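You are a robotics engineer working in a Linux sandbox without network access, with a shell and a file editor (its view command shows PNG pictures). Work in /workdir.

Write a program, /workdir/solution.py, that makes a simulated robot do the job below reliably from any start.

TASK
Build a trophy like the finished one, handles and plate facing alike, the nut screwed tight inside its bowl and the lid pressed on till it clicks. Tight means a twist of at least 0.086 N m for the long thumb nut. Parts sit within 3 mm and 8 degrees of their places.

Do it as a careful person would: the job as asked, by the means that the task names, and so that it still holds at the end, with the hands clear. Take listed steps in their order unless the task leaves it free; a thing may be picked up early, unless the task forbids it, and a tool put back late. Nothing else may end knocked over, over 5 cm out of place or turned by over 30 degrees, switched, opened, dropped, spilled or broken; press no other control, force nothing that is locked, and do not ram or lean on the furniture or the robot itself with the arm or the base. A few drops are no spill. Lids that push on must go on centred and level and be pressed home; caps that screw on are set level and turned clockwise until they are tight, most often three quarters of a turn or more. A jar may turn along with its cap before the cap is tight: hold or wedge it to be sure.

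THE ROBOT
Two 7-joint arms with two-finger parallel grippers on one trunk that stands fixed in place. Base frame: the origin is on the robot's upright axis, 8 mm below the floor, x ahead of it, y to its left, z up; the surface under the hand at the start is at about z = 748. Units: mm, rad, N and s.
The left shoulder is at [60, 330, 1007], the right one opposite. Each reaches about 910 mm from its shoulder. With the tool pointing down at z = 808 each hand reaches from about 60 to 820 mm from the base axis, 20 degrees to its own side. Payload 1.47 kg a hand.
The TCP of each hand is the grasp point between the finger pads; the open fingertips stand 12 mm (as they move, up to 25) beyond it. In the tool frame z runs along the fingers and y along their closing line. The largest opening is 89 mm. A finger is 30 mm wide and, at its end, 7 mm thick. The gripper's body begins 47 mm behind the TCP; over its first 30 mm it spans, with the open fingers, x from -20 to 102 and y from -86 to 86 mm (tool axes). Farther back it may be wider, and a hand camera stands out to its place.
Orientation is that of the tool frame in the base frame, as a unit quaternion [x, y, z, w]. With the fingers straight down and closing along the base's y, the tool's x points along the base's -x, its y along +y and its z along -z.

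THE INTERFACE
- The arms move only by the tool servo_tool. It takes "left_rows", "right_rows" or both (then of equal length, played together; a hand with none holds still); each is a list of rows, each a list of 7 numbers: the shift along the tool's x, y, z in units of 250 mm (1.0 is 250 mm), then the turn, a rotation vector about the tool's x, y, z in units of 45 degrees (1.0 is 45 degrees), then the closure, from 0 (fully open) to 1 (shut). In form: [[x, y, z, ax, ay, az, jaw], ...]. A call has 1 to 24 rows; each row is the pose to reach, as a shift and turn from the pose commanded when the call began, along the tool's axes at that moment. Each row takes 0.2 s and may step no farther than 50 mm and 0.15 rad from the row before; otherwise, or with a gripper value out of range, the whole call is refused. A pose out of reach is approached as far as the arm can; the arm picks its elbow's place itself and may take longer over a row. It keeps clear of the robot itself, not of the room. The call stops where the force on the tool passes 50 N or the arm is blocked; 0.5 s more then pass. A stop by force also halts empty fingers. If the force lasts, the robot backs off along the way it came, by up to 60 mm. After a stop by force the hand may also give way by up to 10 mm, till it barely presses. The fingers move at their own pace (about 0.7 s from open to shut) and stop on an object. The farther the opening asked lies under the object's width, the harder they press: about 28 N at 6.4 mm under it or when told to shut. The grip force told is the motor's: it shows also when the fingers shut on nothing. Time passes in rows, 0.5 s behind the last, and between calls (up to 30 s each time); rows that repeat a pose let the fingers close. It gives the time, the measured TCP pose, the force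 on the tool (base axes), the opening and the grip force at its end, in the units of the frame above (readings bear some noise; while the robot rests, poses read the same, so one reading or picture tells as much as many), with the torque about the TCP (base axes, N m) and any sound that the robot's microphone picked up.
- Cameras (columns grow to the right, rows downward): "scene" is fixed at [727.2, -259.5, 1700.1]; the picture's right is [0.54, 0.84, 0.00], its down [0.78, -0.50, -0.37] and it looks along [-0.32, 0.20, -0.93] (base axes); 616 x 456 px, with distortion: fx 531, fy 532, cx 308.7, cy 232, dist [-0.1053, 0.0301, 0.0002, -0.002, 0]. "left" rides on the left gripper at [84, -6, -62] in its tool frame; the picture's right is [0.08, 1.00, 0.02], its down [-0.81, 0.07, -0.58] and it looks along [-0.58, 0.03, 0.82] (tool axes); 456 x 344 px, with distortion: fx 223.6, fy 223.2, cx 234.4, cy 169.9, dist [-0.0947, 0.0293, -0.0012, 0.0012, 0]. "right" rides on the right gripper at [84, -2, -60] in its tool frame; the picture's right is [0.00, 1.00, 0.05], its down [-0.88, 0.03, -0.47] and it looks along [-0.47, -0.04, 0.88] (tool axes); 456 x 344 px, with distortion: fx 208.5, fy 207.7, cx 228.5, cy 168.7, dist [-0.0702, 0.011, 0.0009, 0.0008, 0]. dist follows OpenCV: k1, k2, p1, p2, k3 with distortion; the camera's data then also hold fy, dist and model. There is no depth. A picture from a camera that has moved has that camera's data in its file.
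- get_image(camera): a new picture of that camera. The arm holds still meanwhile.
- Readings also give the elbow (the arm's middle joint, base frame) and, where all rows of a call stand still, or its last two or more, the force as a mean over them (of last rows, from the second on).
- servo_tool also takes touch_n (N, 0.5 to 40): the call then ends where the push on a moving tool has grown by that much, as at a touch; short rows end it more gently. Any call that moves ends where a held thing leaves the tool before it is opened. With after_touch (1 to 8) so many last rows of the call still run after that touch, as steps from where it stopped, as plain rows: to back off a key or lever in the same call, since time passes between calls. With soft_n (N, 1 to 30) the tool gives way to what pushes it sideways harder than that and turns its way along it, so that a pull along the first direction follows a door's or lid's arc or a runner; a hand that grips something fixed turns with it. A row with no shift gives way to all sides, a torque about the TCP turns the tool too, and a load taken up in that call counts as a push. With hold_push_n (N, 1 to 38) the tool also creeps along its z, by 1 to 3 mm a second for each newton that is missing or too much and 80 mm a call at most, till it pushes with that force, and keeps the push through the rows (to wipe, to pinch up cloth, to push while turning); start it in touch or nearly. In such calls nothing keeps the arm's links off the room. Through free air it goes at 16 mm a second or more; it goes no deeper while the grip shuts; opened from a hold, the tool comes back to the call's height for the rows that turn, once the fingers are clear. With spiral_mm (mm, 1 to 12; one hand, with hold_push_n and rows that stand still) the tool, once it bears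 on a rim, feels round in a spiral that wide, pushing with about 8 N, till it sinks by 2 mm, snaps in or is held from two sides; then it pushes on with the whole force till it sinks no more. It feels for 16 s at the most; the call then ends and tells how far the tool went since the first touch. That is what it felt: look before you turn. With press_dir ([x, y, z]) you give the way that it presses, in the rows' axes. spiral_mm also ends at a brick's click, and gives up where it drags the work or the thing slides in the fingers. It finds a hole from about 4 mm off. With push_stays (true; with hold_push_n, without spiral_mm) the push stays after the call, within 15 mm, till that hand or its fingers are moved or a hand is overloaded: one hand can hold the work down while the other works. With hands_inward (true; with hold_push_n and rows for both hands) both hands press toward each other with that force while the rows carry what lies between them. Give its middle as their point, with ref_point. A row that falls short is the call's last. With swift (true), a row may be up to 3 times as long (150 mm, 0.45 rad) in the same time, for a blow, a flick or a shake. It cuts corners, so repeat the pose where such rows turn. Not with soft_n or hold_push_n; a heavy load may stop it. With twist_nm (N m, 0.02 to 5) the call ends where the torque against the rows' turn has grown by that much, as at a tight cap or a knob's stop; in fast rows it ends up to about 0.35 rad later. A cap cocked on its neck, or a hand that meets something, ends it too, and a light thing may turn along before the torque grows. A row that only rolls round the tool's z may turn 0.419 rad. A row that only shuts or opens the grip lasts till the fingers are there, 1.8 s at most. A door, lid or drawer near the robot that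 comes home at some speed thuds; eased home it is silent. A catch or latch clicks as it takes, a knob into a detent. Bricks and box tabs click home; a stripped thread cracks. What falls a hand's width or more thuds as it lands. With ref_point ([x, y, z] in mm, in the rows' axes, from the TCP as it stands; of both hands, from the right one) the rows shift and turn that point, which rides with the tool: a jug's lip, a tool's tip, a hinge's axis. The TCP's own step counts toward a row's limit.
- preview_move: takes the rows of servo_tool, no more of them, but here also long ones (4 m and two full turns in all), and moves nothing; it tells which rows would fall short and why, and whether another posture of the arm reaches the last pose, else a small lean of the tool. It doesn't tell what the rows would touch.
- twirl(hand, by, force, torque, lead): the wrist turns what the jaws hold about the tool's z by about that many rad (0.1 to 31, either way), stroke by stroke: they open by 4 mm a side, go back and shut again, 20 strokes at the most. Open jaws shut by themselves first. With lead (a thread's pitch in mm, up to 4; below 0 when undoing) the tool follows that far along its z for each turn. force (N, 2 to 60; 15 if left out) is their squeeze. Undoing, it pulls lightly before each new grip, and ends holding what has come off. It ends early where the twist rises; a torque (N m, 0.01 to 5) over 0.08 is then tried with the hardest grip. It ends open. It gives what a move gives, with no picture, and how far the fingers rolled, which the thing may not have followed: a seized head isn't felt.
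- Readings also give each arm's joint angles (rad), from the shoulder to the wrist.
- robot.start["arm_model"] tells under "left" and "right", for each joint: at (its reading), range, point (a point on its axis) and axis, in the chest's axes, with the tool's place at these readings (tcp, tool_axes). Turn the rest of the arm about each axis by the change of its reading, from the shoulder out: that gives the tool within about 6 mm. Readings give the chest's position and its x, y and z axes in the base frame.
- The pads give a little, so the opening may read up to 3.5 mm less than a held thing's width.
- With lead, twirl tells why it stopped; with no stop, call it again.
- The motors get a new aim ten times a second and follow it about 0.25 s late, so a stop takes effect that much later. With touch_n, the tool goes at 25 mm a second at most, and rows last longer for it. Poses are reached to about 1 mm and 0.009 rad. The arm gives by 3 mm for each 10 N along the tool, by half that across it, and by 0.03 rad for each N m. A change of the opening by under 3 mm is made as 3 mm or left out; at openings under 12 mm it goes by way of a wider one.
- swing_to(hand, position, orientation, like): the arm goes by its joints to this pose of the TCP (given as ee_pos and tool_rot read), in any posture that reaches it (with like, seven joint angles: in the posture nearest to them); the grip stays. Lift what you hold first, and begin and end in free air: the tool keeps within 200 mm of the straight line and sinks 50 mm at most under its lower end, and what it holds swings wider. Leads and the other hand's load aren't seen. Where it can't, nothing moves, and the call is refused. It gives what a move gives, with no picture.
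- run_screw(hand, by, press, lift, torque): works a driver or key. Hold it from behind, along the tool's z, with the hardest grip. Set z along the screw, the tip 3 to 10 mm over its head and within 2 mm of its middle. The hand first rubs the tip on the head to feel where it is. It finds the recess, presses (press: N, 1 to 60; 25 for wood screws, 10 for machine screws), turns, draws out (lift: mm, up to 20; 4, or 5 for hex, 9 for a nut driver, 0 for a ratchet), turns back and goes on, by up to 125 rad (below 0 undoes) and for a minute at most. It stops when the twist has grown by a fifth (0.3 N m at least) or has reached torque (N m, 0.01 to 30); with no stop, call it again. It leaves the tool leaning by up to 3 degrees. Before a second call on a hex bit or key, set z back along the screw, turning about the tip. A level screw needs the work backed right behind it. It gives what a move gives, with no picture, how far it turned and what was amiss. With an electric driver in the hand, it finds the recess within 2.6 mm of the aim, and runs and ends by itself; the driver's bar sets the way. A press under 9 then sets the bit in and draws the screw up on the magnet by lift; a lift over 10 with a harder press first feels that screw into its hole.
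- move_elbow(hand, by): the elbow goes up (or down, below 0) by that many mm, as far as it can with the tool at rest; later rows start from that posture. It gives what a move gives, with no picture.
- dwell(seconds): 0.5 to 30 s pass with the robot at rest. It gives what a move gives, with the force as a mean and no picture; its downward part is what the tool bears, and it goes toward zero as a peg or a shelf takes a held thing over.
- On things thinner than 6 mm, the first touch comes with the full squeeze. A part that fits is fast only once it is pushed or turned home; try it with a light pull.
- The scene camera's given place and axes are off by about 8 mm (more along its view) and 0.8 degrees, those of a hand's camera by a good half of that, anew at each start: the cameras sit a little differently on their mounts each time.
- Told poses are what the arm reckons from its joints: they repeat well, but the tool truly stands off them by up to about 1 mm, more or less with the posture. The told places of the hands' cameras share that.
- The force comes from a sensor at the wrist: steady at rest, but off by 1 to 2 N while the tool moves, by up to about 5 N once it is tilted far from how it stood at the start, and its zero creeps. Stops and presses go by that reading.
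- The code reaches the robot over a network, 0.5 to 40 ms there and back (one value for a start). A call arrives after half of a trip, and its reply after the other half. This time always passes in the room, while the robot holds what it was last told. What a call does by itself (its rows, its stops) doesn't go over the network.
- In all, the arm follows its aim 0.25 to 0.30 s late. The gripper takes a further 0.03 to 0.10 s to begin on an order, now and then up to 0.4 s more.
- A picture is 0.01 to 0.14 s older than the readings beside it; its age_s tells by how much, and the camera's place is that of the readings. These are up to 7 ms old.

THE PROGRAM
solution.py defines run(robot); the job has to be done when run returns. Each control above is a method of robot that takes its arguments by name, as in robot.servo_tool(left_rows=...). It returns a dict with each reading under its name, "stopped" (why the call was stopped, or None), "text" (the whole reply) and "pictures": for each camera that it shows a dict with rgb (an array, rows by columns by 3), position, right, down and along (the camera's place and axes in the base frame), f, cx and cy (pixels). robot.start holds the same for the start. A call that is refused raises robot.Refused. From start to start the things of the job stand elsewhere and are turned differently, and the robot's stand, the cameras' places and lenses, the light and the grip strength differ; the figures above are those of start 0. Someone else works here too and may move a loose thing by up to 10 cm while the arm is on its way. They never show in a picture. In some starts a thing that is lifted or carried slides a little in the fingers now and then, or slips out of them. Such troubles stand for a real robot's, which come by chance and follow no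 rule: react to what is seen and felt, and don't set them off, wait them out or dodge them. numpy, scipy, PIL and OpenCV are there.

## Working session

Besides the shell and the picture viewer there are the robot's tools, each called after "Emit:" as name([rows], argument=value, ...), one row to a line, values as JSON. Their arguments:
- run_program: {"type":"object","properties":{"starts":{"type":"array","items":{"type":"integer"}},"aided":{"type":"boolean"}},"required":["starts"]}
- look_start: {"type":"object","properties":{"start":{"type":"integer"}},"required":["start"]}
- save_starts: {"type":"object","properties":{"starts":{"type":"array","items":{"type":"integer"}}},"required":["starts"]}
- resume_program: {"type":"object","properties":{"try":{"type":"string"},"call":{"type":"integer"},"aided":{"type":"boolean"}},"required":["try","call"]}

Start 0 reads:
clock: 0.0
left_ee_pos: [370.8, 125.1, 1070.1]
left_tool_rot: [0.0, 1.0, 0.0, 0.0]
left_ft_force: [0.0, 0.0, 0.0]
left_wrist_torque: [0.0, 0.0, 0.0]
left_grip_width: 89.0
left_finger_force: 0.0
left_joint angles: [0.761, -0.365, -0.147, 2.103, -0.052, 1.4, -2.508]
left_elbow: [24.9, 374.0, 1298.9]
right_ee_pos: [386.1, -255.0, 1071.1]
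right_tool_rot: [0.0, 1.0, 0.0, 0.0]
right_ft_force: [-0.1, -0.2, 0.0]
right_wrist_torque: [0.03, -0.01, 0.0]
right_grip_width: 89.0
right_finger_force: 0.0
right_joint angles: [1.103, -0.649, -0.627, 2.187, -0.363, 1.511, -2.539]
right_elbow: [23.0, -471.9, 1266.0]
chest position: [0.1, 0.0, 1006.8]
chest axes: [[1.0, 0.0002, 0.0], [-0.0002, 1.0, 0.0], [0.0, 0.0, 1.0]]
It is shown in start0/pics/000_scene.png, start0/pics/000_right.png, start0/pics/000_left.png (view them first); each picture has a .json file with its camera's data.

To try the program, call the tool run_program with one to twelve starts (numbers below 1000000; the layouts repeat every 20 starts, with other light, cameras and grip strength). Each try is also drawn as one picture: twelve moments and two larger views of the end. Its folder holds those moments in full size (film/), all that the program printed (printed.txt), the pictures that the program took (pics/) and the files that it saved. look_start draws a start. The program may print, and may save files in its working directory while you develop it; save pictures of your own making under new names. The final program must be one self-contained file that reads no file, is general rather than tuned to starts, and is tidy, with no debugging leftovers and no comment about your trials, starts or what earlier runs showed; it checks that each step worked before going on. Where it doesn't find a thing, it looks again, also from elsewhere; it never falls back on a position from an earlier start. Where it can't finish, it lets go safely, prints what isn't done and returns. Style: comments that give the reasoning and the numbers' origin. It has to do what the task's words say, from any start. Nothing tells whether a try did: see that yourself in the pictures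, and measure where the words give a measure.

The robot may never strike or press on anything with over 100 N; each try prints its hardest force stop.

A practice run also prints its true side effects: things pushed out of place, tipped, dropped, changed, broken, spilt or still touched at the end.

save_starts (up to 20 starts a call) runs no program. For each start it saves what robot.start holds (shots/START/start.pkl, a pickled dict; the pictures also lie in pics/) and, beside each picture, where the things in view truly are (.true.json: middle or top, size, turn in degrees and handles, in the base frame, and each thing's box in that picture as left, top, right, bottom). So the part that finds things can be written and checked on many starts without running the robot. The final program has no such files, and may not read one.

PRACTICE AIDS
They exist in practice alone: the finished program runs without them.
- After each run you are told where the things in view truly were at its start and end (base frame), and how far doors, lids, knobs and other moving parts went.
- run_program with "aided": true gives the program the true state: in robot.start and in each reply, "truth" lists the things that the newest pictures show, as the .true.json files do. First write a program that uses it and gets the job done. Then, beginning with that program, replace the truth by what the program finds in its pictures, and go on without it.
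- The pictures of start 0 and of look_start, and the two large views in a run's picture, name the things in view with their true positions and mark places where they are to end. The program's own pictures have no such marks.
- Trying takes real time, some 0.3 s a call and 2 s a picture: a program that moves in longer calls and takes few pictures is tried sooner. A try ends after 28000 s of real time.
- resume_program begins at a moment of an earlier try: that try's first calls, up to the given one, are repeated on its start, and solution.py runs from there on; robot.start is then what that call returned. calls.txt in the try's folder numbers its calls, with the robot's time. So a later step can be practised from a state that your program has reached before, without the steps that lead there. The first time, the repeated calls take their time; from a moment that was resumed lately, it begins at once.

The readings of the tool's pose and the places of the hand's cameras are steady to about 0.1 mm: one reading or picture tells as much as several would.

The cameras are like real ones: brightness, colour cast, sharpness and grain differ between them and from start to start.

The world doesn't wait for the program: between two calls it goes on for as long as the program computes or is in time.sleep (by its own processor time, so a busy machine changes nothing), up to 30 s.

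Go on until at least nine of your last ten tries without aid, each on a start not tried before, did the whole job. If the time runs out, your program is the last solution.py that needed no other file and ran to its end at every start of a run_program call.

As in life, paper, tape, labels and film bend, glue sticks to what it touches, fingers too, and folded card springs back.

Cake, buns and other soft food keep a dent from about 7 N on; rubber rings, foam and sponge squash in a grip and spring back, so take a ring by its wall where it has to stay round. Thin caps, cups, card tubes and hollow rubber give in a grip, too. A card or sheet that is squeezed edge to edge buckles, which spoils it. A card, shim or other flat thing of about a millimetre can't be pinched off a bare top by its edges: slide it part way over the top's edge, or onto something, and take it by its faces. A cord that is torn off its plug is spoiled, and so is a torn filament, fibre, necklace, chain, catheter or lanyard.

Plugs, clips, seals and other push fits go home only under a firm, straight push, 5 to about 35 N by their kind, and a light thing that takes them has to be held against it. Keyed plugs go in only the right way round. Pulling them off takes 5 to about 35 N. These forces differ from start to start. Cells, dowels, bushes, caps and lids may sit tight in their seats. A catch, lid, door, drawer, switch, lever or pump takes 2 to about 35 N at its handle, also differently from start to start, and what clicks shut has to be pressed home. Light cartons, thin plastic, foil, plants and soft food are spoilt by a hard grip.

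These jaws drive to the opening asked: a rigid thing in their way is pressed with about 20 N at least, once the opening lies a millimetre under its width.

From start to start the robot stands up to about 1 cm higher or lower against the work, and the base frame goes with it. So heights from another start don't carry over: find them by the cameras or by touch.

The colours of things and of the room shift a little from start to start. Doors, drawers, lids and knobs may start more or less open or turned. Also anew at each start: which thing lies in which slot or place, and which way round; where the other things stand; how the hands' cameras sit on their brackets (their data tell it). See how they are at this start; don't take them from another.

```bash
cd /workdir; ls -laR . | head -50; cat start0/pics/*.json; nproc; python3 -V
```

```text
.:
total 16
drwxr-xr-x  4 agent agent 4096 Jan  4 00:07 .
drwxr-xr-x 22 root  root  4096 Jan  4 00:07 ..
drwxr-xr-x  2 agent agent 4096 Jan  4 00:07 pics
drwxr-xr-x  3 agent agent 4096 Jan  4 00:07 start0

./pics:
total 8
drwxr-xr-x 2 agent agent 4096 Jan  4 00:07 .
drwxr-xr-x 4 agent agent 4096 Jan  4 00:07 ..

./start0:
total 12
drwxr-xr-x 3 agent agent 4096 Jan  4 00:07 .
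drwxr-xr-x 4 agent agent 4096 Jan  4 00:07 ..
drwxr-xr-x 2 agent agent 4096 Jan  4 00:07 pics

./start0/pics:
total 936
drwxr-xr-x 2 agent agent   4096 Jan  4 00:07 .
drwxr-xr-x 3 agent agent   4096 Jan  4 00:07 ..
-rw-r--r-- 1 agent agent    276 Jan  1  1970 000_left.json
-rw-r--r-- 1 agent agent 239356 Jan  1  1970 000_left.png
-rw-r--r-- 1 agent agent    276 Jan  1  1970 000_right.json
-rw-r--r-- 1 agent agent 265520 Jan  1  1970 000_right.png
-rw-r--r-- 1 agent agent    274 Jan  1  1970 000_scene.json
-rw-r--r-- 1 agent agent 428989 Jan  1  1970 000_scene.png
{"position": [287.0, 120.2, 1132.4], "right": [-0.0784, 0.9967, -0.0189], "down": [0.8149, 0.0751, 0.5748], "along": [0.5743, 0.0297, -0.8181], "f": 223.6, "cx": 234.4, "cy": 169.9, "fy": 223.2, "dist": [-0.0947, 0.0293, -0.0012, 0.0012, 0], "model": "radial", "age_s": 0.027}{"position": [302.1, -256.8, 1130.8], "right": [-0.0049, 0.9987, -0.0507], "down": [0.8818, 0.0283, 0.4707], "along": [0.4715, -0.0424, -0.8808], "f": 208.5, "cx": 228.5, "cy": 168.7, "fy": 207.7, "dist": [-0.0702, 0.011, 0.0009, 0.0008, 0], "model": "radial", "age_s": 0.045}{"position": [727.2, -259.5, 1700.1], "right": [0.5398, 0.8418, 0.0], "down": [0.7806, -0.5005, -0.3744], "along": [-0.3152, 0.2021, -0.9273], "f": 531.0, "cx": 308.7, "cy": 232.0, "fy": 532.0, "dist": [-0.1053, 0.0301, 0.0002, -0.002, 0], "model": "radial", "age_s": 0.091}2
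Python 3.13.15
```

View /workdir/start0/pics/000_scene.png

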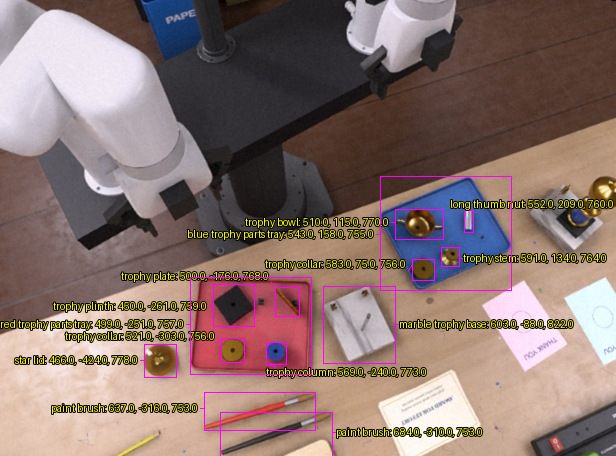

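View /workdir/start0/pics/000_right.png

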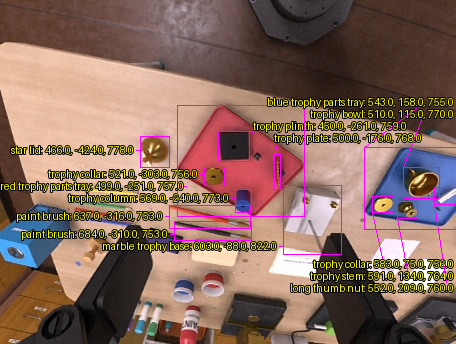

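View /workdir/start0/pics/000_left.png

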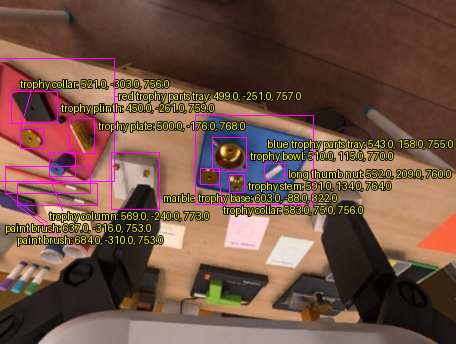

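Emit:
save_starts(starts=[0,1,2,3,4,5,6,7,8,9,10,11,12,13,14,15,16,17,18,19])

```text
shots/0: start.pkl, pics/000_scene.true.json, pics/000_right.true.json, pics/000_left.true.json
shots/1: start.pkl, pics/000_scene.true.json, pics/000_right.true.json, pics/000_left.true.json
shots/2: start.pkl, pics/000_scene.true.json, pics/000_right.true.json, pics/000_left.true.json
shots/3: start.pkl, pics/000_scene.true.json, pics/000_right.true.json, pics/000_left.true.json
shots/4: start.pkl, pics/000_scene.true.json, pics/000_right.true.json, pics/000_left.true.json
shots/5: start.pkl, pics/000_scene.true.json, pics/000_right.true.json, pics/000_left.true.json
shots/6: start.pkl, pics/000_scene.true.json, pics/000_right.true.json, pics/000_left.true.json
shots/7: start.pkl, pics/000_scene.true.json, pics/000_right.true.json, pics/000_left.true.json
shots/8: start.pkl, pics/000_scene.true.json, pics/000_right.true.json, pics/000_left.true.json
shots/9: start.pkl, pics/000_scene.true.json, pics/000_right.true.json, pics/000_left.true.json
shots/10: start.pkl, pics/000_scene.true.json, pics/000_right.true.json, pics/000_left.true.json
shots/11: start.pkl, pics/000_scene.true.json, pics/000_right.true.json, pics/000_left.true.json
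shots/12: start.pkl, pics/000_scene.true.json, pics/000_right.true.json, pics/000_left.true.json
shots/13: start.pkl, pics/000_scene.true.json, pics/000_right.true.json, pics/000_left.true.json
shots/14: start.pkl, pics/000_scene.true.json, pics/000_right.true.json, pics/000_left.true.json
shots/15: start.pkl, pics/000_scene.true.json, pics/000_right.true.json, pics/000_left.true.json
shots/16: start.pkl, pics/000_scene.true.json, pics/000_right.true.json, pics/000_left.true.json
shots/17: start.pkl, pics/000_scene.true.json, pics/000_right.true.json, pics/000_left.true.json
shots/18: start.pkl, pics/000_scene.true.json, pics/000_right.true.json, pics/000_left.true.json
shots/19: start.pkl, pics/000_scene.true.json, pics/000_right.true.json, pics/000_left.true.json
```

Emit:
look_start(start=0)

```text
clock: 0.0
left_ee_pos: [370.8, 125.1, 1070.1]
left_tool_rot: [0.0, 1.0, 0.0, 0.0]
left_ft_force: [0.0, 0.0, 0.0]
left_wrist_torque: [0.0, 0.0, 0.0]
left_grip_width: 89.0
left_finger_force: 0.0
left_joint angles: [0.761, -0.365, -0.147, 2.103, -0.052, 1.4, -2.508]
left_elbow: [24.9, 374.0, 1298.9]
right_ee_pos: [386.1, -255.0, 1071.1]
right_tool_rot: [0.0, 1.0, 0.0, 0.0]
right_ft_force: [-0.1, -0.2, 0.0]
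right_wrist_torque: [0.03, -0.01, 0.0]
right_grip_width: 89.0
right_finger_force: 0.0
right_joint angles: [1.103, -0.649, -0.627, 2.187, -0.363, 1.511, -2.539]
right_elbow: [23.0, -471.9, 1266.0]
chest position: [0.1, 0.0, 1006.8]
chest axes: [[1.0, 0.0002, 0.0], [-0.0002, 1.0, 0.0], [0.0, 0.0, 1.0]]
pictures: runs/002_start0/pics/000_scene.png, runs/002_start0/pics/000_right.png, runs/002_start0/pics/000_left.png
```

```bash
cd /workdir; ls shots/0 shots/0/pics runs/*; for f in shots/0/pics/*.true.json; do echo $f; python3 -c "
import json,sys
d=json.load(open('$f'))
for t in (d if isinstance(d,list) else d.items()): print(t)
"; done; python3 -c "
import pickle
d=pickle.load(open('shots/0/start.pkl','rb'))
for k,v in d.items():
    if k!='pictures': print(k,v)
for k,v in d['pictures'].items(): print(k,{a:(b if a!='rgb' else b.shape) for a,b in v.items()})
"; pip list 2>/dev/null; free -g
```

```text
runs/002_start0:
pics

shots/0:
pics
start.pkl

shots/0/pics:
000_left.json
000_left.png
000_left.true.json
000_right.json
000_right.png
000_right.true.json
000_scene.json
000_scene.png
000_scene.true.json
shots/0/pics/000_left.true.json
('time_s', 0.0)
('things', [{'name': 'marble trophy base', 'centre': [603.0, -88.0, 822.0], 'size': [90.0, 110.0, 149.0], 'yaw': -99.0, 'tilt': 0, 'foot_top_z': [748.0, 896.0], 'box': [111, 152, 159, 209]}, {'name': 'trophy plate', 'centre': [500.0, -176.0, 768.0], 'size': [62.0, 3.0, 32.0], 'yaw': -170.0, 'tilt': 0, 'foot_top_z': [752.0, 784.0], 'box': [69, 118, 94, 153]}, {'name': 'trophy plinth', 'centre': [450.0, -261.0, 759.0], 'size': [54.0, 54.0, 14.0], 'yaw': -85.0, 'tilt': 0, 'foot_top_z': [752.0, 766.0], 'box': [11, 91, 57, 123]}, {'name': 'trophy collar', 'centre': [521.0, -303.0, 756.0], 'size': [42.0, 40.0, 8.0], 'yaw': -66.0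, 'tilt': 0, 'foot_top_z': [752.0, 760.0], 'box': [20, 128, 43, 148]}, {'name': 'trophy column', 'centre': [569.0, -240.0, 773.0], 'size': [32.0, 30.0, 42.0], 'yaw': -73.0, 'tilt': 0, 'foot_top_z': [752.0, 794.0], 'box': [49, 152, 75, 176]}, {'name': 'trophy collar', 'centre': [583.0, 75.0, 756.0], 'size': [42.0, 40.0, 8.0], 'yaw': -75.0, 'tilt': 0, 'foot_top_z': [752.0, 760.0], 'box': [200, 168, 219, 184]}, {'name': 'trophy stem', 'centre': [591.0, 134.0, 764.0], 'size': [34.0, 34.0, 24.0], 'yaw': -155.0, 'tilt': 0, 'foot_top_z': [752.0, 776.0], 'box': [229, 174, 244, 192]}, {'name': 'trophy bowl', 'centre': [510.0, 115.0, 770.0], 'size': [91.0, 58.0, 36.0], 'yaw': -132.0, 'tilt': 0, 'foot_top_z': [752.0, 788.0], 'box': [212, 137, 246, 171]}, {'name': 'long thumb nut', 'centre': [552.0, 209.0, 760.0], 'size': [16.0, 16.0, 40.0], 'yaw': -40.0, 'tilt': 90, 'foot_top_z': [752.0, 768.0], 'box': [264, 163, 284, 180]}, {'name': 'star lid', 'centre': [466.0, -424.0, 778.0], 'size': [58.0, 58.0, 61.0], 'yaw': 21.0, 'tilt': 0, 'foot_top_z': [748.0, 809.0]}, {'name': 'red trophy parts tray', 'centre': [499.0, -251.0, 757.0], 'size': [210.0, 170.0, 18.0], 'yaw': 56.0, 'tilt': 0, 'foot_top_z': [748.0, 766.0], 'box': [-3, 58, 114, 181]}, {'name': 'blue trophy parts tray', 'centre': [543.0, 158.0, 755.0], 'size': [210.0, 170.0, 14.0], 'yaw': 81.0, 'tilt': 0, 'foot_top_z': [748.0, 762.0], 'box': [195, 115, 313, 204]}, {'name': 'paint brush', 'centre': [637.0, -316.0, 753.0], 'size': [200.0, 13.0, 11.0], 'yaw': 74.0, 'tilt': 0, 'foot_top_z': [748.0, 759.0], 'box': [5, 166, 90, 193]}, {'name': 'paint brush', 'centre': [684.0, -310.0, 753.0], 'size': [200.0, 13.0, 11.0], 'yaw': 77.0, 'tilt': 0, 'foot_top_z': [748.0, 759.0], 'box': [17, 183, 97, 205]}])
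shots/0/pics/000_right.true.json
('time_s', 0.0)
('things', [{'name': 'marble trophy base', 'centre': [603.0, -88.0, 822.0], 'size': [90.0, 110.0, 149.0], 'yaw': -99.0, 'tilt': 0, 'foot_top_z': [748.0, 896.0], 'box': [283, 185, 341, 254]}, {'name': 'trophy plate', 'centre': [500.0, -176.0, 768.0], 'size': [62.0, 3.0, 32.0], 'yaw': -170.0, 'tilt': 0, 'foot_top_z': [752.0, 784.0], 'box': [274, 154, 280, 189]}, {'name': 'trophy plinth', 'centre': [450.0, -261.0, 759.0], 'size': [54.0, 54.0, 14.0], 'yaw': -85.0, 'tilt': 0, 'foot_top_z': [752.0, 766.0], 'box': [218, 131, 249, 161]}, {'name': 'trophy collar', 'centre': [521.0, -303.0, 756.0], 'size': [42.0, 40.0, 8.0], 'yaw': -66.0, 'tilt': 0, 'foot_top_z': [752.0, 760.0], 'box': [204, 167, 224, 185]}, {'name': 'trophy column', 'centre': [569.0, -240.0, 773.0], 'size': [32.0, 30.0, 42.0], 'yaw': -73.0, 'tilt': 0, 'foot_top_z': [752.0, 794.0], 'box': [235, 189, 251, 212]}, {'name': 'trophy collar', 'centre': [583.0, 75.0, 756.0], 'size': [42.0, 40.0, 8.0], 'yaw': -75.0, 'tilt': 0, 'foot_top_z': [752.0, 760.0], 'box': [372, 196, 393, 212]}, {'name': 'trophy stem', 'centre': [591.0, 134.0, 764.0], 'size': [34.0, 34.0, 24.0], 'yaw': -155.0, 'tilt': 0, 'foot_top_z': [752.0, 776.0], 'box': [397, 201, 417, 218]}, {'name': 'trophy bowl', 'centre': [510.0, 115.0, 770.0], 'size': [91.0, 58.0, 36.0], 'yaw': -132.0, 'tilt': 0, 'foot_top_z': [752.0, 788.0], 'box': [403, 167, 439, 198]}, {'name': 'long thumb nut', 'centre': [552.0, 209.0, 760.0], 'size': [16.0, 16.0, 40.0], 'yaw': -40.0, 'tilt': 90, 'foot_top_z': [752.0, 768.0], 'box': [434, 187, 458, 204]}, {'name': 'star lid', 'centre': [466.0, -424.0, 778.0], 'size': [58.0, 58.0, 61.0], 'yaw': 21.0, 'tilt': 0, 'foot_top_z': [748.0, 809.0], 'box': [140, 136, 169, 167]}, {'name': 'red trophy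 parts tray', 'centre': [499.0, -251.0, 757.0], 'size': [210.0, 170.0, 18.0], 'yaw': 56.0, 'tilt': 0, 'foot_top_z': [748.0, 766.0], 'box': [177, 105, 304, 216]}, {'name': 'blue trophy parts tray', 'centre': [543.0, 158.0, 755.0], 'size': [210.0, 170.0, 14.0], 'yaw': 81.0, 'tilt': 0, 'foot_top_z': [748.0, 762.0], 'box': [364, 147, 468, 229]}, {'name': 'paint brush', 'centre': [637.0, -316.0, 753.0], 'size': [200.0, 13.0, 11.0], 'yaw': 74.0, 'tilt': 0, 'foot_top_z': [748.0, 759.0], 'box': [169, 205, 250, 228]}, {'name': 'paint brush', 'centre': [684.0, -310.0, 753.0], 'size': [200.0, 13.0, 11.0], 'yaw': 77.0, 'tilt': 0, 'foot_top_z': [748.0, 759.0], 'box': [174, 221, 251, 240]}])
shots/0/pics/000_scene.true.json
('time_s', 0.0)
('things', [{'name': 'marble trophy base', 'centre': [603.0, -88.0, 822.0], 'size': [90.0, 110.0, 149.0], 'yaw': -99.0, 'tilt': 0, 'foot_top_z': [748.0, 896.0], 'box': [323, 286, 395, 363]}, {'name': 'trophy plate', 'centre': [500.0, -176.0, 768.0], 'size': [62.0, 3.0, 32.0], 'yaw': -170.0, 'tilt': 0, 'foot_top_z': [752.0, 784.0], 'box': [275, 287, 299, 316]}, {'name': 'trophy plinth', 'centre': [450.0, -261.0, 759.0], 'size': [54.0, 54.0, 14.0], 'yaw': -85.0, 'tilt': 0, 'foot_top_z': [752.0, 766.0], 'box': [213, 284, 254, 326]}, {'name': 'trophy collar', 'centre': [521.0, -303.0, 756.0], 'size': [42.0, 40.0, 8.0], 'yaw': -66.0, 'tilt': 0, 'foot_top_z': [752.0, 760.0], 'box': [221, 338, 244, 362]}, {'name': 'trophy column', 'centre': [569.0, -240.0, 773.0], 'size': [32.0, 30.0, 42.0], 'yaw': -73.0, 'tilt': 0, 'foot_top_z': [752.0, 794.0], 'box': [266, 342, 286, 364]}, {'name': 'trophy collar', 'centre': [583.0, 75.0, 756.0], 'size': [42.0, 40.0, 8.0], 'yaw': -75.0, 'tilt': 0, 'foot_top_z': [752.0, 760.0], 'box': [412, 259, 434, 280]}, {'name': 'trophy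 stem', 'centre': [591.0, 134.0, 764.0], 'size': [34.0, 34.0, 24.0], 'yaw': -155.0, 'tilt': 0, 'foot_top_z': [752.0, 776.0], 'box': [441, 247, 459, 266]}, {'name': 'trophy bowl', 'centre': [510.0, 115.0, 770.0], 'size': [91.0, 58.0, 36.0], 'yaw': -132.0, 'tilt': 0, 'foot_top_z': [752.0, 788.0], 'box': [395, 209, 443, 239]}, {'name': 'long thumb nut', 'centre': [552.0, 209.0, 760.0], 'size': [16.0, 16.0, 40.0], 'yaw': -40.0, 'tilt': 90, 'foot_top_z': [752.0, 768.0], 'box': [464, 210, 473, 232]}, {'name': 'star lid', 'centre': [466.0, -424.0, 778.0], 'size': [58.0, 58.0, 61.0], 'yaw': 21.0, 'tilt': 0, 'foot_top_z': [748.0, 809.0], 'box': [144, 344, 176, 377]}, {'name': 'red trophy parts tray', 'centre': [499.0, -251.0, 757.0], 'size': [210.0, 170.0, 18.0], 'yaw': 56.0, 'tilt': 0, 'foot_top_z': [748.0, 766.0], 'box': [190, 277, 311, 374]}, {'name': 'blue trophy parts tray', 'centre': [543.0, 158.0, 755.0], 'size': [210.0, 170.0, 14.0], 'yaw': 81.0, 'tilt': 0, 'foot_top_z': [748.0, 762.0], 'box': [380, 176, 511, 290]}, {'name': 'paint brush', 'centre': [637.0, -316.0, 753.0], 'size': [200.0, 13.0, 11.0], 'yaw': 74.0, 'tilt': 0, 'foot_top_z': [748.0, 759.0], 'box': [204, 392, 315, 430]}, {'name': 'paint brush', 'centre': [684.0, -310.0, 753.0], 'size': [200.0, 13.0, 11.0], 'yaw': 77.0, 'tilt': 0, 'foot_top_z': [748.0, 759.0], 'box': [220, 412, 332, 456]}])
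stopped None
text clock: 0.0
left_ee_pos: [370.8, 125.1, 1070.1]
left_tool_rot: [0.0, 1.0, 0.0, 0.0]
left_ft_force: [0.0, 0.0, 0.0]
left_wrist_torque: [0.0, 0.0, 0.0]
left_grip_width: 89.0
left_finger_force: 0.0
left_joint angles: [0.761, -0.365, -0.147, 2.103, -0.052, 1.4, -2.508]
left_elbow: [24.9, 374.0, 1298.9]
right_ee_pos: [386.1, -255.0, 1071.1]
right_tool_rot: [0.0, 1.0, 0.0, 0.0]
right_ft_force: [-0.1, -0.2, 0.0]
right_wrist_torque: [0.03, -0.01, 0.0]
right_grip_width: 89.0
right_finger_force: 0.0
right_joint angles: [1.103, -0.649, -0.627, 2.187, -0.363, 1.511, -2.539]
right_elbow: [23.0, -471.9, 1266.0]
chest position: [0.1, 0.0, 1006.8]
chest axes: [[1.0, 0.0002, 0.0], [-0.0002, 1.0, 0.0], [0.0, 0.0, 1.0]]
clock 0.0
left_ee_pos [370.8, 125.1, 1070.1]
left_tool_rot [0.0, 1.0, 0.0, 0.0]
left_ft_force [0.0, 0.0, 0.0]
left_wrist_torque [0.0, 0.0, 0.0]
left_grip_width 89.0
left_finger_force 0.0
left_joint angles [0.761, -0.365, -0.147, 2.103, -0.052, 1.4, -2.508]
left_elbow [24.9, 374.0, 1298.9]
right_ee_pos [386.1, -255.0, 1071.1]
right_tool_rot [0.0, 1.0, 0.0, 0.0]
right_ft_force [-0.1, -0.2, 0.0]
right_wrist_torque [0.03, -0.01, 0.0]
right_grip_width 89.0
right_finger_force 0.0
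right_joint angles [1.103, -0.649, -0.627, 2.187, -0.363, 1.511, -2.539]
right_elbow [23.0, -471.9, 1266.0]
chest position [0.1, 0.0, 1006.8]
chest axes [[1.0, 0.0002, 0.0], [-0.0002, 1.0, 0.0], [0.0, 0.0, 1.0]]
arm_model {'left': {'at': [0.76166, -0.36495, -0.14643, 2.10365, -0.05323, 1.4001, -2.50769], 'range': [[-3.05433, 3.05433], [-2.02458, 2.05949], [-3.05433, 3.05433], [-0.05236, 3.15905], [-3.05433, 3.05433], [-1.65806, 3.10669], [-3.05433, 3.05433]], 'point': [[60.0, 330.0, 0.0], [60.0, 330.0, 0.0], [-15.7, 402.2, 273.7], [24.7, 374.2, 292.2], [309.8, 169.9, 310.1], [309.8, 169.9, 310.1], [371.0, 124.9, 213.1]], 'axis': [[0.0, 0.0, -1.0], [0.6901, 0.7237, 0.0], [0.2583, -0.2463, -0.9342], [0.584, 0.8101, -0.0521], [-0.7941, 0.5834, 0.1705], [0.5922, 0.8058, 0.0003], [0.0004, -0.0006, 1.0]], 'slides': [False, False, False, False, False, False, False], 'tcp': [370.9, 125.0, 63.3], 'tool_axes': [[-1.0, -0.0002, 0.0004], [-0.0002, 1.0, 0.0006], [-0.0004, 0.0006, -1.0]]}, 'right': {'at': [1.10252, -0.64979, -0.62605, 2.18655, -0.36268, 1.51111, -2.53876], 'range': [[-3.05433, 3.05433], [-2.02458, 2.05949], [-3.05433, 3.05433], [-0.05236, 3.15905], [-3.05433, 3.05433], [-1.65806, 3.10669], [-3.05433, 3.05433]], 'point': [[60.0, -330.0, 0.0], [60.0, -330.0, 0.0], [-20.0, -488.2, 233.3], [22.7, -471.8, 259.0], [323.5, -298.2, 310.9], [323.5, -298.2, 310.9], [386.1, -255.1, 213.9]], 'axis': [[0.0, 0.0, 1.0], [-0.8923, 0.4514, 0.0], [-0.2731, -0.5399, 0.7962], [-0.5125, 0.7821, 0.3545], [0.8223, 0.5659, -0.0597], [-0.5669, 0.8238, 0.0003], [-0.0002, 0.0003, -1.0]], 'slides': [False, False, False, False, False, False, False], 'tcp': [386.1, -255.1, 64.1], 'tool_axes': [[-1.0, 0.0002, 0.0002], [0.0002, 1.0, 0.0003], [-0.0002, 0.0003, -1.0]]}}
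scene {'position': array([ 727.2, -259.5, 1700.1]), 'right': array([0.5398, 0.8418, 0.    ]), 'down': array([ 0.7806, -0.5005, -0.3744]), 'along': array([-0.3152,  0.2021, -0.9273]), 'f': 531.0, 'cx': 308.7, 'cy': 232.0, 'fy': 532.0, 'dist': array([-0.1053,  0.0301,  0.0002, -0.002 ,  0.    ]), 'model': 'radial', 'age_s': 0.091, 'rgb': (456, 616, 3)}
right {'position': array([ 302.1, -256.8, 1130.8]), 'right': array([-0.0049,  0.9987, -0.0507]), 'down': array([0.8818, 0.0283, 0.4707]), 'along': array([ 0.4715, -0.0424, -0.8808]), 'f': 208.5, 'cx': 228.5, 'cy': 168.7, 'fy': 207.7, 'dist': array([-0.0702,  0.011 ,  0.0009,  0.0008,  0.    ]), 'model': 'radial', 'age_s': 0.045, 'rgb': (344, 456, 3)}
left {'position': array([ 287. ,  120.2, 1132.4]), 'right': array([-0.0784,  0.9967, -0.0189]), 'down': array([0.8149, 0.0751, 0.5748]), 'along': array([ 0.5743,  0.0297, -0.8181]), 'f': 223.6, 'cx': 234.4, 'cy': 169.9, 'fy': 223.2, 'dist': array([-0.0947,  0.0293, -0.0012,  0.0012,  0.    ]), 'model': 'radial', 'age_s': 0.027, 'rgb': (344, 456, 3)}
               total        used        free      shared  buff/cache   available
Mem:               3           0           3           0           0           3
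Swap:              0           0           0
```

```bash
cd /workdir; mkdir -p dev view; python3 -c "
import numpy,scipy,cv2,PIL; print(numpy.__version__,scipy.__version__,cv2.__version__,PIL.__version__)
import importlib
for m in ['torch','sklearn','numba','jax','matplotlib','mujoco','skimage']:
    try: importlib.import_module(m); print(m,'yes')
    except Exception as e: print(m,'no')
"; which gcc g++ cc clang; lscpu | head -30
cat > dev/mont.py <<'E'
import pickle,cv2,numpy as np
for g in range(5):
    ims=[]
    for s in range(g*4,g*4+4):
        d=pickle.load(open(f'shots/{s}/start.pkl','rb'))
        im=d['pictures']['scene']['rgb'][:,:,::-1].copy()
        im=cv2.resize(im,None,fx=1.5,fy=1.5,interpolation=cv2.INTER_CUBIC)
        cv2.putText(im,str(s),(10,30),0,1,(0,255,255),2)
        ims.append(im)
    cv2.imwrite(f'view/m{g}.png',np.vstack([np.hstack(ims[:2]),np.hstack(ims[2:])]))
E
python3 dev/mont.py
python3 - <<'E'
import json
for s in range(20):
    seen={}
    for c in ['scene','left','right']:
        for t in json.load(open(f'/workdir/shots/{s}/pics/000_{c}.true.json'))['things']:
            seen[(t['name'],tuple(t['centre']))]=t
    print('---',s)
    if s<6:
      for t in seen.values():
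        print(' ',t['name'],t['centre'],t['size'],t['yaw'],t['tilt'],t['foot_top_z'],{k:v for k,v in t.items() if k not in ('name','centre','size','yaw','tilt','foot_top_z','box')} or '')
E
```

```text
2.3.5 1.16.1 4.12.0 12.3.0
torch no
sklearn no
numba no
jax no
matplotlib no
mujoco yes
skimage no
--- 0
  marble trophy base [603.0, -88.0, 822.0] [90.0, 110.0, 149.0] -99.0 0 [748.0, 896.0] 
  trophy plate [500.0, -176.0, 768.0] [62.0, 3.0, 32.0] -170.0 0 [752.0, 784.0] 
  trophy plinth [450.0, -261.0, 759.0] [54.0, 54.0, 14.0] -85.0 0 [752.0, 766.0] 
  trophy collar [521.0, -303.0, 756.0] [42.0, 40.0, 8.0] -66.0 0 [752.0, 760.0] 
  trophy column [569.0, -240.0, 773.0] [32.0, 30.0, 42.0] -73.0 0 [752.0, 794.0] 
  trophy collar [583.0, 75.0, 756.0] [42.0, 40.0, 8.0] -75.0 0 [752.0, 760.0] 
  trophy stem [591.0, 134.0, 764.0] [34.0, 34.0, 24.0] -155.0 0 [752.0, 776.0] 
  trophy bowl [510.0, 115.0, 770.0] [91.0, 58.0, 36.0] -132.0 0 [752.0, 788.0] 
  long thumb nut [552.0, 209.0, 760.0] [16.0, 16.0, 40.0] -40.0 90 [752.0, 768.0] 
  star lid [466.0, -424.0, 778.0] [58.0, 58.0, 61.0] 21.0 0 [748.0, 809.0] 
  red trophy parts tray [499.0, -251.0, 757.0] [210.0, 170.0, 18.0] 56.0 0 [748.0, 766.0] 
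  blue trophy parts tray [543.0, 158.0, 755.0] [210.0, 170.0, 14.0] 81.0 0 [748.0, 762.0] 
  paint brush [637.0, -316.0, 753.0] [200.0, 13.0, 11.0] 74.0 0 [748.0, 759.0] 
  paint brush [684.0, -310.0, 753.0] [200.0, 13.0, 11.0] 77.0 0 [748.0, 759.0] 
--- 1
  marble trophy base [624.0, -101.0, 808.0] [90.0, 110.0, 149.0] -5.0 0 [734.0, 882.0] 
  trophy plate [516.0, -262.0, 754.0] [62.0, 3.0, 32.0] 145.0 0 [738.0, 770.0] 
  trophy plinth [506.0, -158.0, 745.0] [54.0, 54.0, 14.0] -171.0 0 [738.0, 752.0] 
  trophy collar [412.0, -175.0, 742.0] [42.0, 40.0, 8.0] 67.0 0 [738.0, 746.0] 
  trophy column [419.0, -284.0, 759.0] [32.0, 30.0, 42.0] -67.0 0 [738.0, 780.0] 
  trophy collar [512.0, 245.0, 742.0] [42.0, 40.0, 8.0] 39.0 0 [738.0, 746.0] 
  trophy stem [540.0, 149.0, 750.0] [34.0, 34.0, 24.0] -150.0 0 [738.0, 762.0] 
  trophy bowl [594.0, 209.0, 756.0] [91.0, 58.0, 36.0] -93.0 0 [738.0, 774.0] 
  long thumb nut [472.0, -397.0, 742.0] [16.0, 16.0, 40.0] -9.0 90 [734.0, 750.0] 
  star lid [612.0, 113.0, 768.0] [58.0, 58.0, 61.0] -128.0 0 [738.0, 799.0] 
  blue trophy parts tray [567.0, 168.0, 741.0] [210.0, 170.0, 14.0] -90.0 0 [734.0, 748.0] 
  blunt pencil [569.0, -571.0, 737.0] [170.0, 8.0, 7.0] 71.0 0 [734.0, 741.0] 
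  paint brush [610.0, -299.0, 739.0] [200.0, 13.0, 11.0] 83.0 0 [734.0, 745.0] 
  red trophy parts tray [470.0, -232.0, 743.0] [210.0, 170.0, 18.0] -83.0 0 [734.0, 752.0] 
  blunt pencil [604.0, -562.0, 737.0] [170.0, 8.0, 7.0] 77.0 0 [734.0, 741.0] 
  paint brush [648.0, -295.0, 739.0] [200.0, 13.0, 11.0] 81.0 0 [734.0, 745.0] 
--- 2
  marble trophy base [471.0, 63.0, 818.0] [90.0, 110.0, 149.0] -14.0 0 [743.0, 892.0] 
  trophy plate [550.0, -146.0, 763.0] [62.0, 3.0, 32.0] 159.0 0 [747.0, 779.0] 
  trophy plinth [520.0, -60.0, 754.0] [54.0, 54.0, 14.0] 112.0 0 [747.0, 761.0] 
  trophy collar [433.0, -104.0, 751.0] [42.0, 40.0, 8.0] 148.0 0 [747.0, 755.0] 
  trophy column [478.0, -148.0, 768.0] [32.0, 30.0, 42.0] -103.0 0 [747.0, 789.0] 
  trophy collar [328.0, 308.0, 751.0] [42.0, 40.0, 8.0] -75.0 0 [747.0, 755.0] 
  trophy stem [343.0, 235.0, 759.0] [34.0, 34.0, 24.0] -14.0 0 [747.0, 771.0] 
  trophy bowl [414.0, 288.0, 765.0] [91.0, 58.0, 36.0] 147.0 0 [747.0, 783.0] 
  long thumb nut [379.0, 194.0, 755.0] [16.0, 16.0, 40.0] 56.0 90 [747.0, 763.0] 
  star lid [539.0, -295.0, 774.0] [58.0, 58.0, 61.0] 101.0 0 [743.0, 804.0] 
  red trophy parts tray [499.0, -127.0, 752.0] [210.0, 170.0, 18.0] -74.0 0 [743.0, 761.0] 
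  blue trophy parts tray [390.0, 258.0, 750.0] [210.0, 170.0, 14.0] -81.0 0 [743.0, 757.0] 
  paint brush [632.0, -88.0, 749.0] [200.0, 13.0, 11.0] 119.0 0 [743.0, 754.0] 
  finished trophy [443.0, 509.0, 852.0] [92.0, 110.0, 218.0] -93.0 0 [743.0, 961.0] 
  paint brush [698.0, -136.0, 749.0] [200.0, 13.0, 11.0] 110.0 0 [743.0, 754.0] 
--- 3
  marble trophy base [489.0, -22.0, 810.0] [90.0, 110.0, 149.0] 56.0 0 [736.0, 885.0] 
  trophy plate [561.0, 132.0, 756.0] [62.0, 3.0, 32.0] -178.0 0 [740.0, 772.0] 
  trophy plinth [585.0, 246.0, 747.0] [54.0, 54.0, 14.0] -167.0 0 [740.0, 754.0] 
  trophy collar [515.0, 227.0, 744.0] [42.0, 40.0, 8.0] -12.0 0 [740.0, 748.0] 
  trophy column [503.0, 161.0, 761.0] [32.0, 30.0, 42.0] -114.0 0 [740.0, 782.0] 
  trophy collar [489.0, -156.0, 744.0] [42.0, 40.0, 8.0] 25.0 0 [740.0, 748.0] 
  trophy stem [466.0, -250.0, 752.0] [34.0, 34.0, 24.0] -5.0 0 [740.0, 764.0] 
  trophy bowl [560.0, -184.0, 758.0] [91.0, 58.0, 36.0] 128.0 0 [740.0, 776.0] 
  long thumb nut [522.0, -390.0, 744.0] [16.0, 16.0, 40.0] 167.0 90 [736.0, 752.0] 
  star lid [533.0, -318.0, 770.0] [58.0, 58.0, 61.0] -102.0 0 [740.0, 801.0] 
  blue trophy parts tray [517.0, -241.0, 743.0] [210.0, 170.0, 14.0] -102.0 0 [736.0, 750.0] 
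  red trophy parts tray [539.0, 188.0, 745.0] [210.0, 170.0, 18.0] -100.0 0 [736.0, 754.0] 
  paint brush [639.0, -262.0, 741.0] [200.0, 13.0, 11.0] 85.0 0 [736.0, 747.0] 
  paint brush [664.0, -264.0, 741.0] [200.0, 13.0, 11.0] 88.0 0 [736.0, 747.0] 
  finished trophy [638.0, 430.0, 845.0] [92.0, 110.0, 218.0] -106.0 0 [736.0, 954.0] 
--- 4
  marble trophy base [423.0, 71.0, 824.0] [90.0, 110.0, 149.0] -130.0 0 [750.0, 898.0] 
  trophy plate [480.0, -185.0, 770.0] [62.0, 3.0, 32.0] 14.0 0 [754.0, 786.0] 
  trophy plinth [489.0, -108.0, 761.0] [54.0, 54.0, 14.0] 25.0 0 [754.0, 768.0] 
  trophy collar [403.0, -84.0, 758.0] [42.0, 40.0, 8.0] -95.0 0 [754.0, 762.0] 
  trophy column [392.0, -183.0, 775.0] [32.0, 30.0, 42.0] -162.0 0 [754.0, 796.0] 
  trophy collar [418.0, 365.0, 758.0] [42.0, 40.0, 8.0] 161.0 0 [754.0, 762.0] 
  trophy stem [399.0, 294.0, 766.0] [34.0, 34.0, 24.0] -82.0 0 [754.0, 778.0] 
  trophy bowl [488.0, 351.0, 772.0] [91.0, 58.0, 36.0] 9.0 0 [754.0, 790.0] 
  long thumb nut [439.0, -283.0, 758.0] [16.0, 16.0, 40.0] 11.0 90 [750.0, 766.0] 
  star lid [459.0, 269.0, 784.0] [58.0, 58.0, 61.0] 84.0 0 [754.0, 815.0] 
  paint brush [641.0, -142.0, 755.0] [200.0, 13.0, 11.0] 84.0 0 [750.0, 761.0] 
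  paint brush [603.0, -123.0, 755.0] [200.0, 13.0, 11.0] 91.0 0 [750.0, 761.0] 
  blunt pencil [630.0, -411.0, 753.0] [170.0, 8.0, 7.0] 87.0 0 [750.0, 757.0] 
  red trophy parts tray [458.0, -133.0, 759.0] [210.0, 170.0, 18.0] -95.0 0 [750.0, 768.0] 
  ink pad [736.0, -262.0, 757.0] [90.0, 64.0, 15.0] 98.0 0 [750.0, 765.0] 
  blunt pencil [652.0, -412.0, 753.0] [170.0, 8.0, 7.0] 90.0 0 [750.0, 757.0] 
--- 5
  marble trophy base [513.0, 73.0, 820.0] [90.0, 110.0, 149.0] 11.0 0 [746.0, 895.0] 
  trophy plate [482.0, -158.0, 766.0] [62.0, 3.0, 32.0] -53.0 0 [750.0, 782.0] 
  trophy plinth [463.0, -77.0, 757.0] [54.0, 54.0, 14.0] -80.0 0 [750.0, 764.0] 
  trophy collar [380.0, -102.0, 754.0] [42.0, 40.0, 8.0] 22.0 0 [750.0, 758.0] 
  trophy column [396.0, -152.0, 771.0] [32.0, 30.0, 42.0] 7.0 0 [750.0, 792.0] 
  trophy collar [449.0, 353.0, 754.0] [42.0, 40.0, 8.0] -71.0 0 [750.0, 758.0] 
  trophy stem [452.0, 261.0, 762.0] [34.0, 34.0, 24.0] -172.0 0 [750.0, 774.0] 
  trophy bowl [503.0, 315.0, 768.0] [91.0, 58.0, 36.0] 118.0 0 [750.0, 786.0] 
  long thumb nut [436.0, -279.0, 754.0] [16.0, 16.0, 40.0] -177.0 90 [746.0, 762.0] 
  star lid [508.0, -304.0, 776.0] [58.0, 58.0, 61.0] 159.0 0 [746.0, 807.0] 
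  blue trophy parts tray [480.0, 280.0, 753.0] [210.0, 170.0, 14.0] -97.0 0 [746.0, 760.0] 
  red trophy parts tray [442.0, -122.0, 755.0] [210.0, 170.0, 18.0] -82.0 0 [746.0, 764.0] 
  paint brush [579.0, -219.0, 751.0] [200.0, 13.0, 11.0] 99.0 0 [746.0, 757.0] 
  paint brush [630.0, -179.0, 751.0] [200.0, 13.0, 11.0] 86.0 0 [746.0, 757.0] 
  blunt pencil [548.0, -464.0, 750.0] [170.0, 8.0, 7.0] 58.0 0 [746.0, 753.0] 
  blunt pencil [609.0, -448.0, 750.0] [170.0, 8.0, 7.0] 82.0 0 [746.0, 753.0] 
--- 6
--- 7
--- 8
--- 9
--- 10
--- 11
--- 12
--- 13
--- 14
--- 15
--- 16
--- 17
--- 18
--- 19which: no gcc in (/usr/local/sbin:/usr/local/bin:/usr/sbin:/usr/bin:/sbin:/bin)
which: no g++ in (/usr/local/sbin:/usr/local/bin:/usr/sbin:/usr/bin:/sbin:/bin)
which: no cc in (/usr/local/sbin:/usr/local/bin:/usr/sbin:/usr/bin:/sbin:/bin)
which: no clang in (/usr/local/sbin:/usr/local/bin:/usr/sbin:/usr/bin:/sbin:/bin)
bash: lscpu: command not found
```

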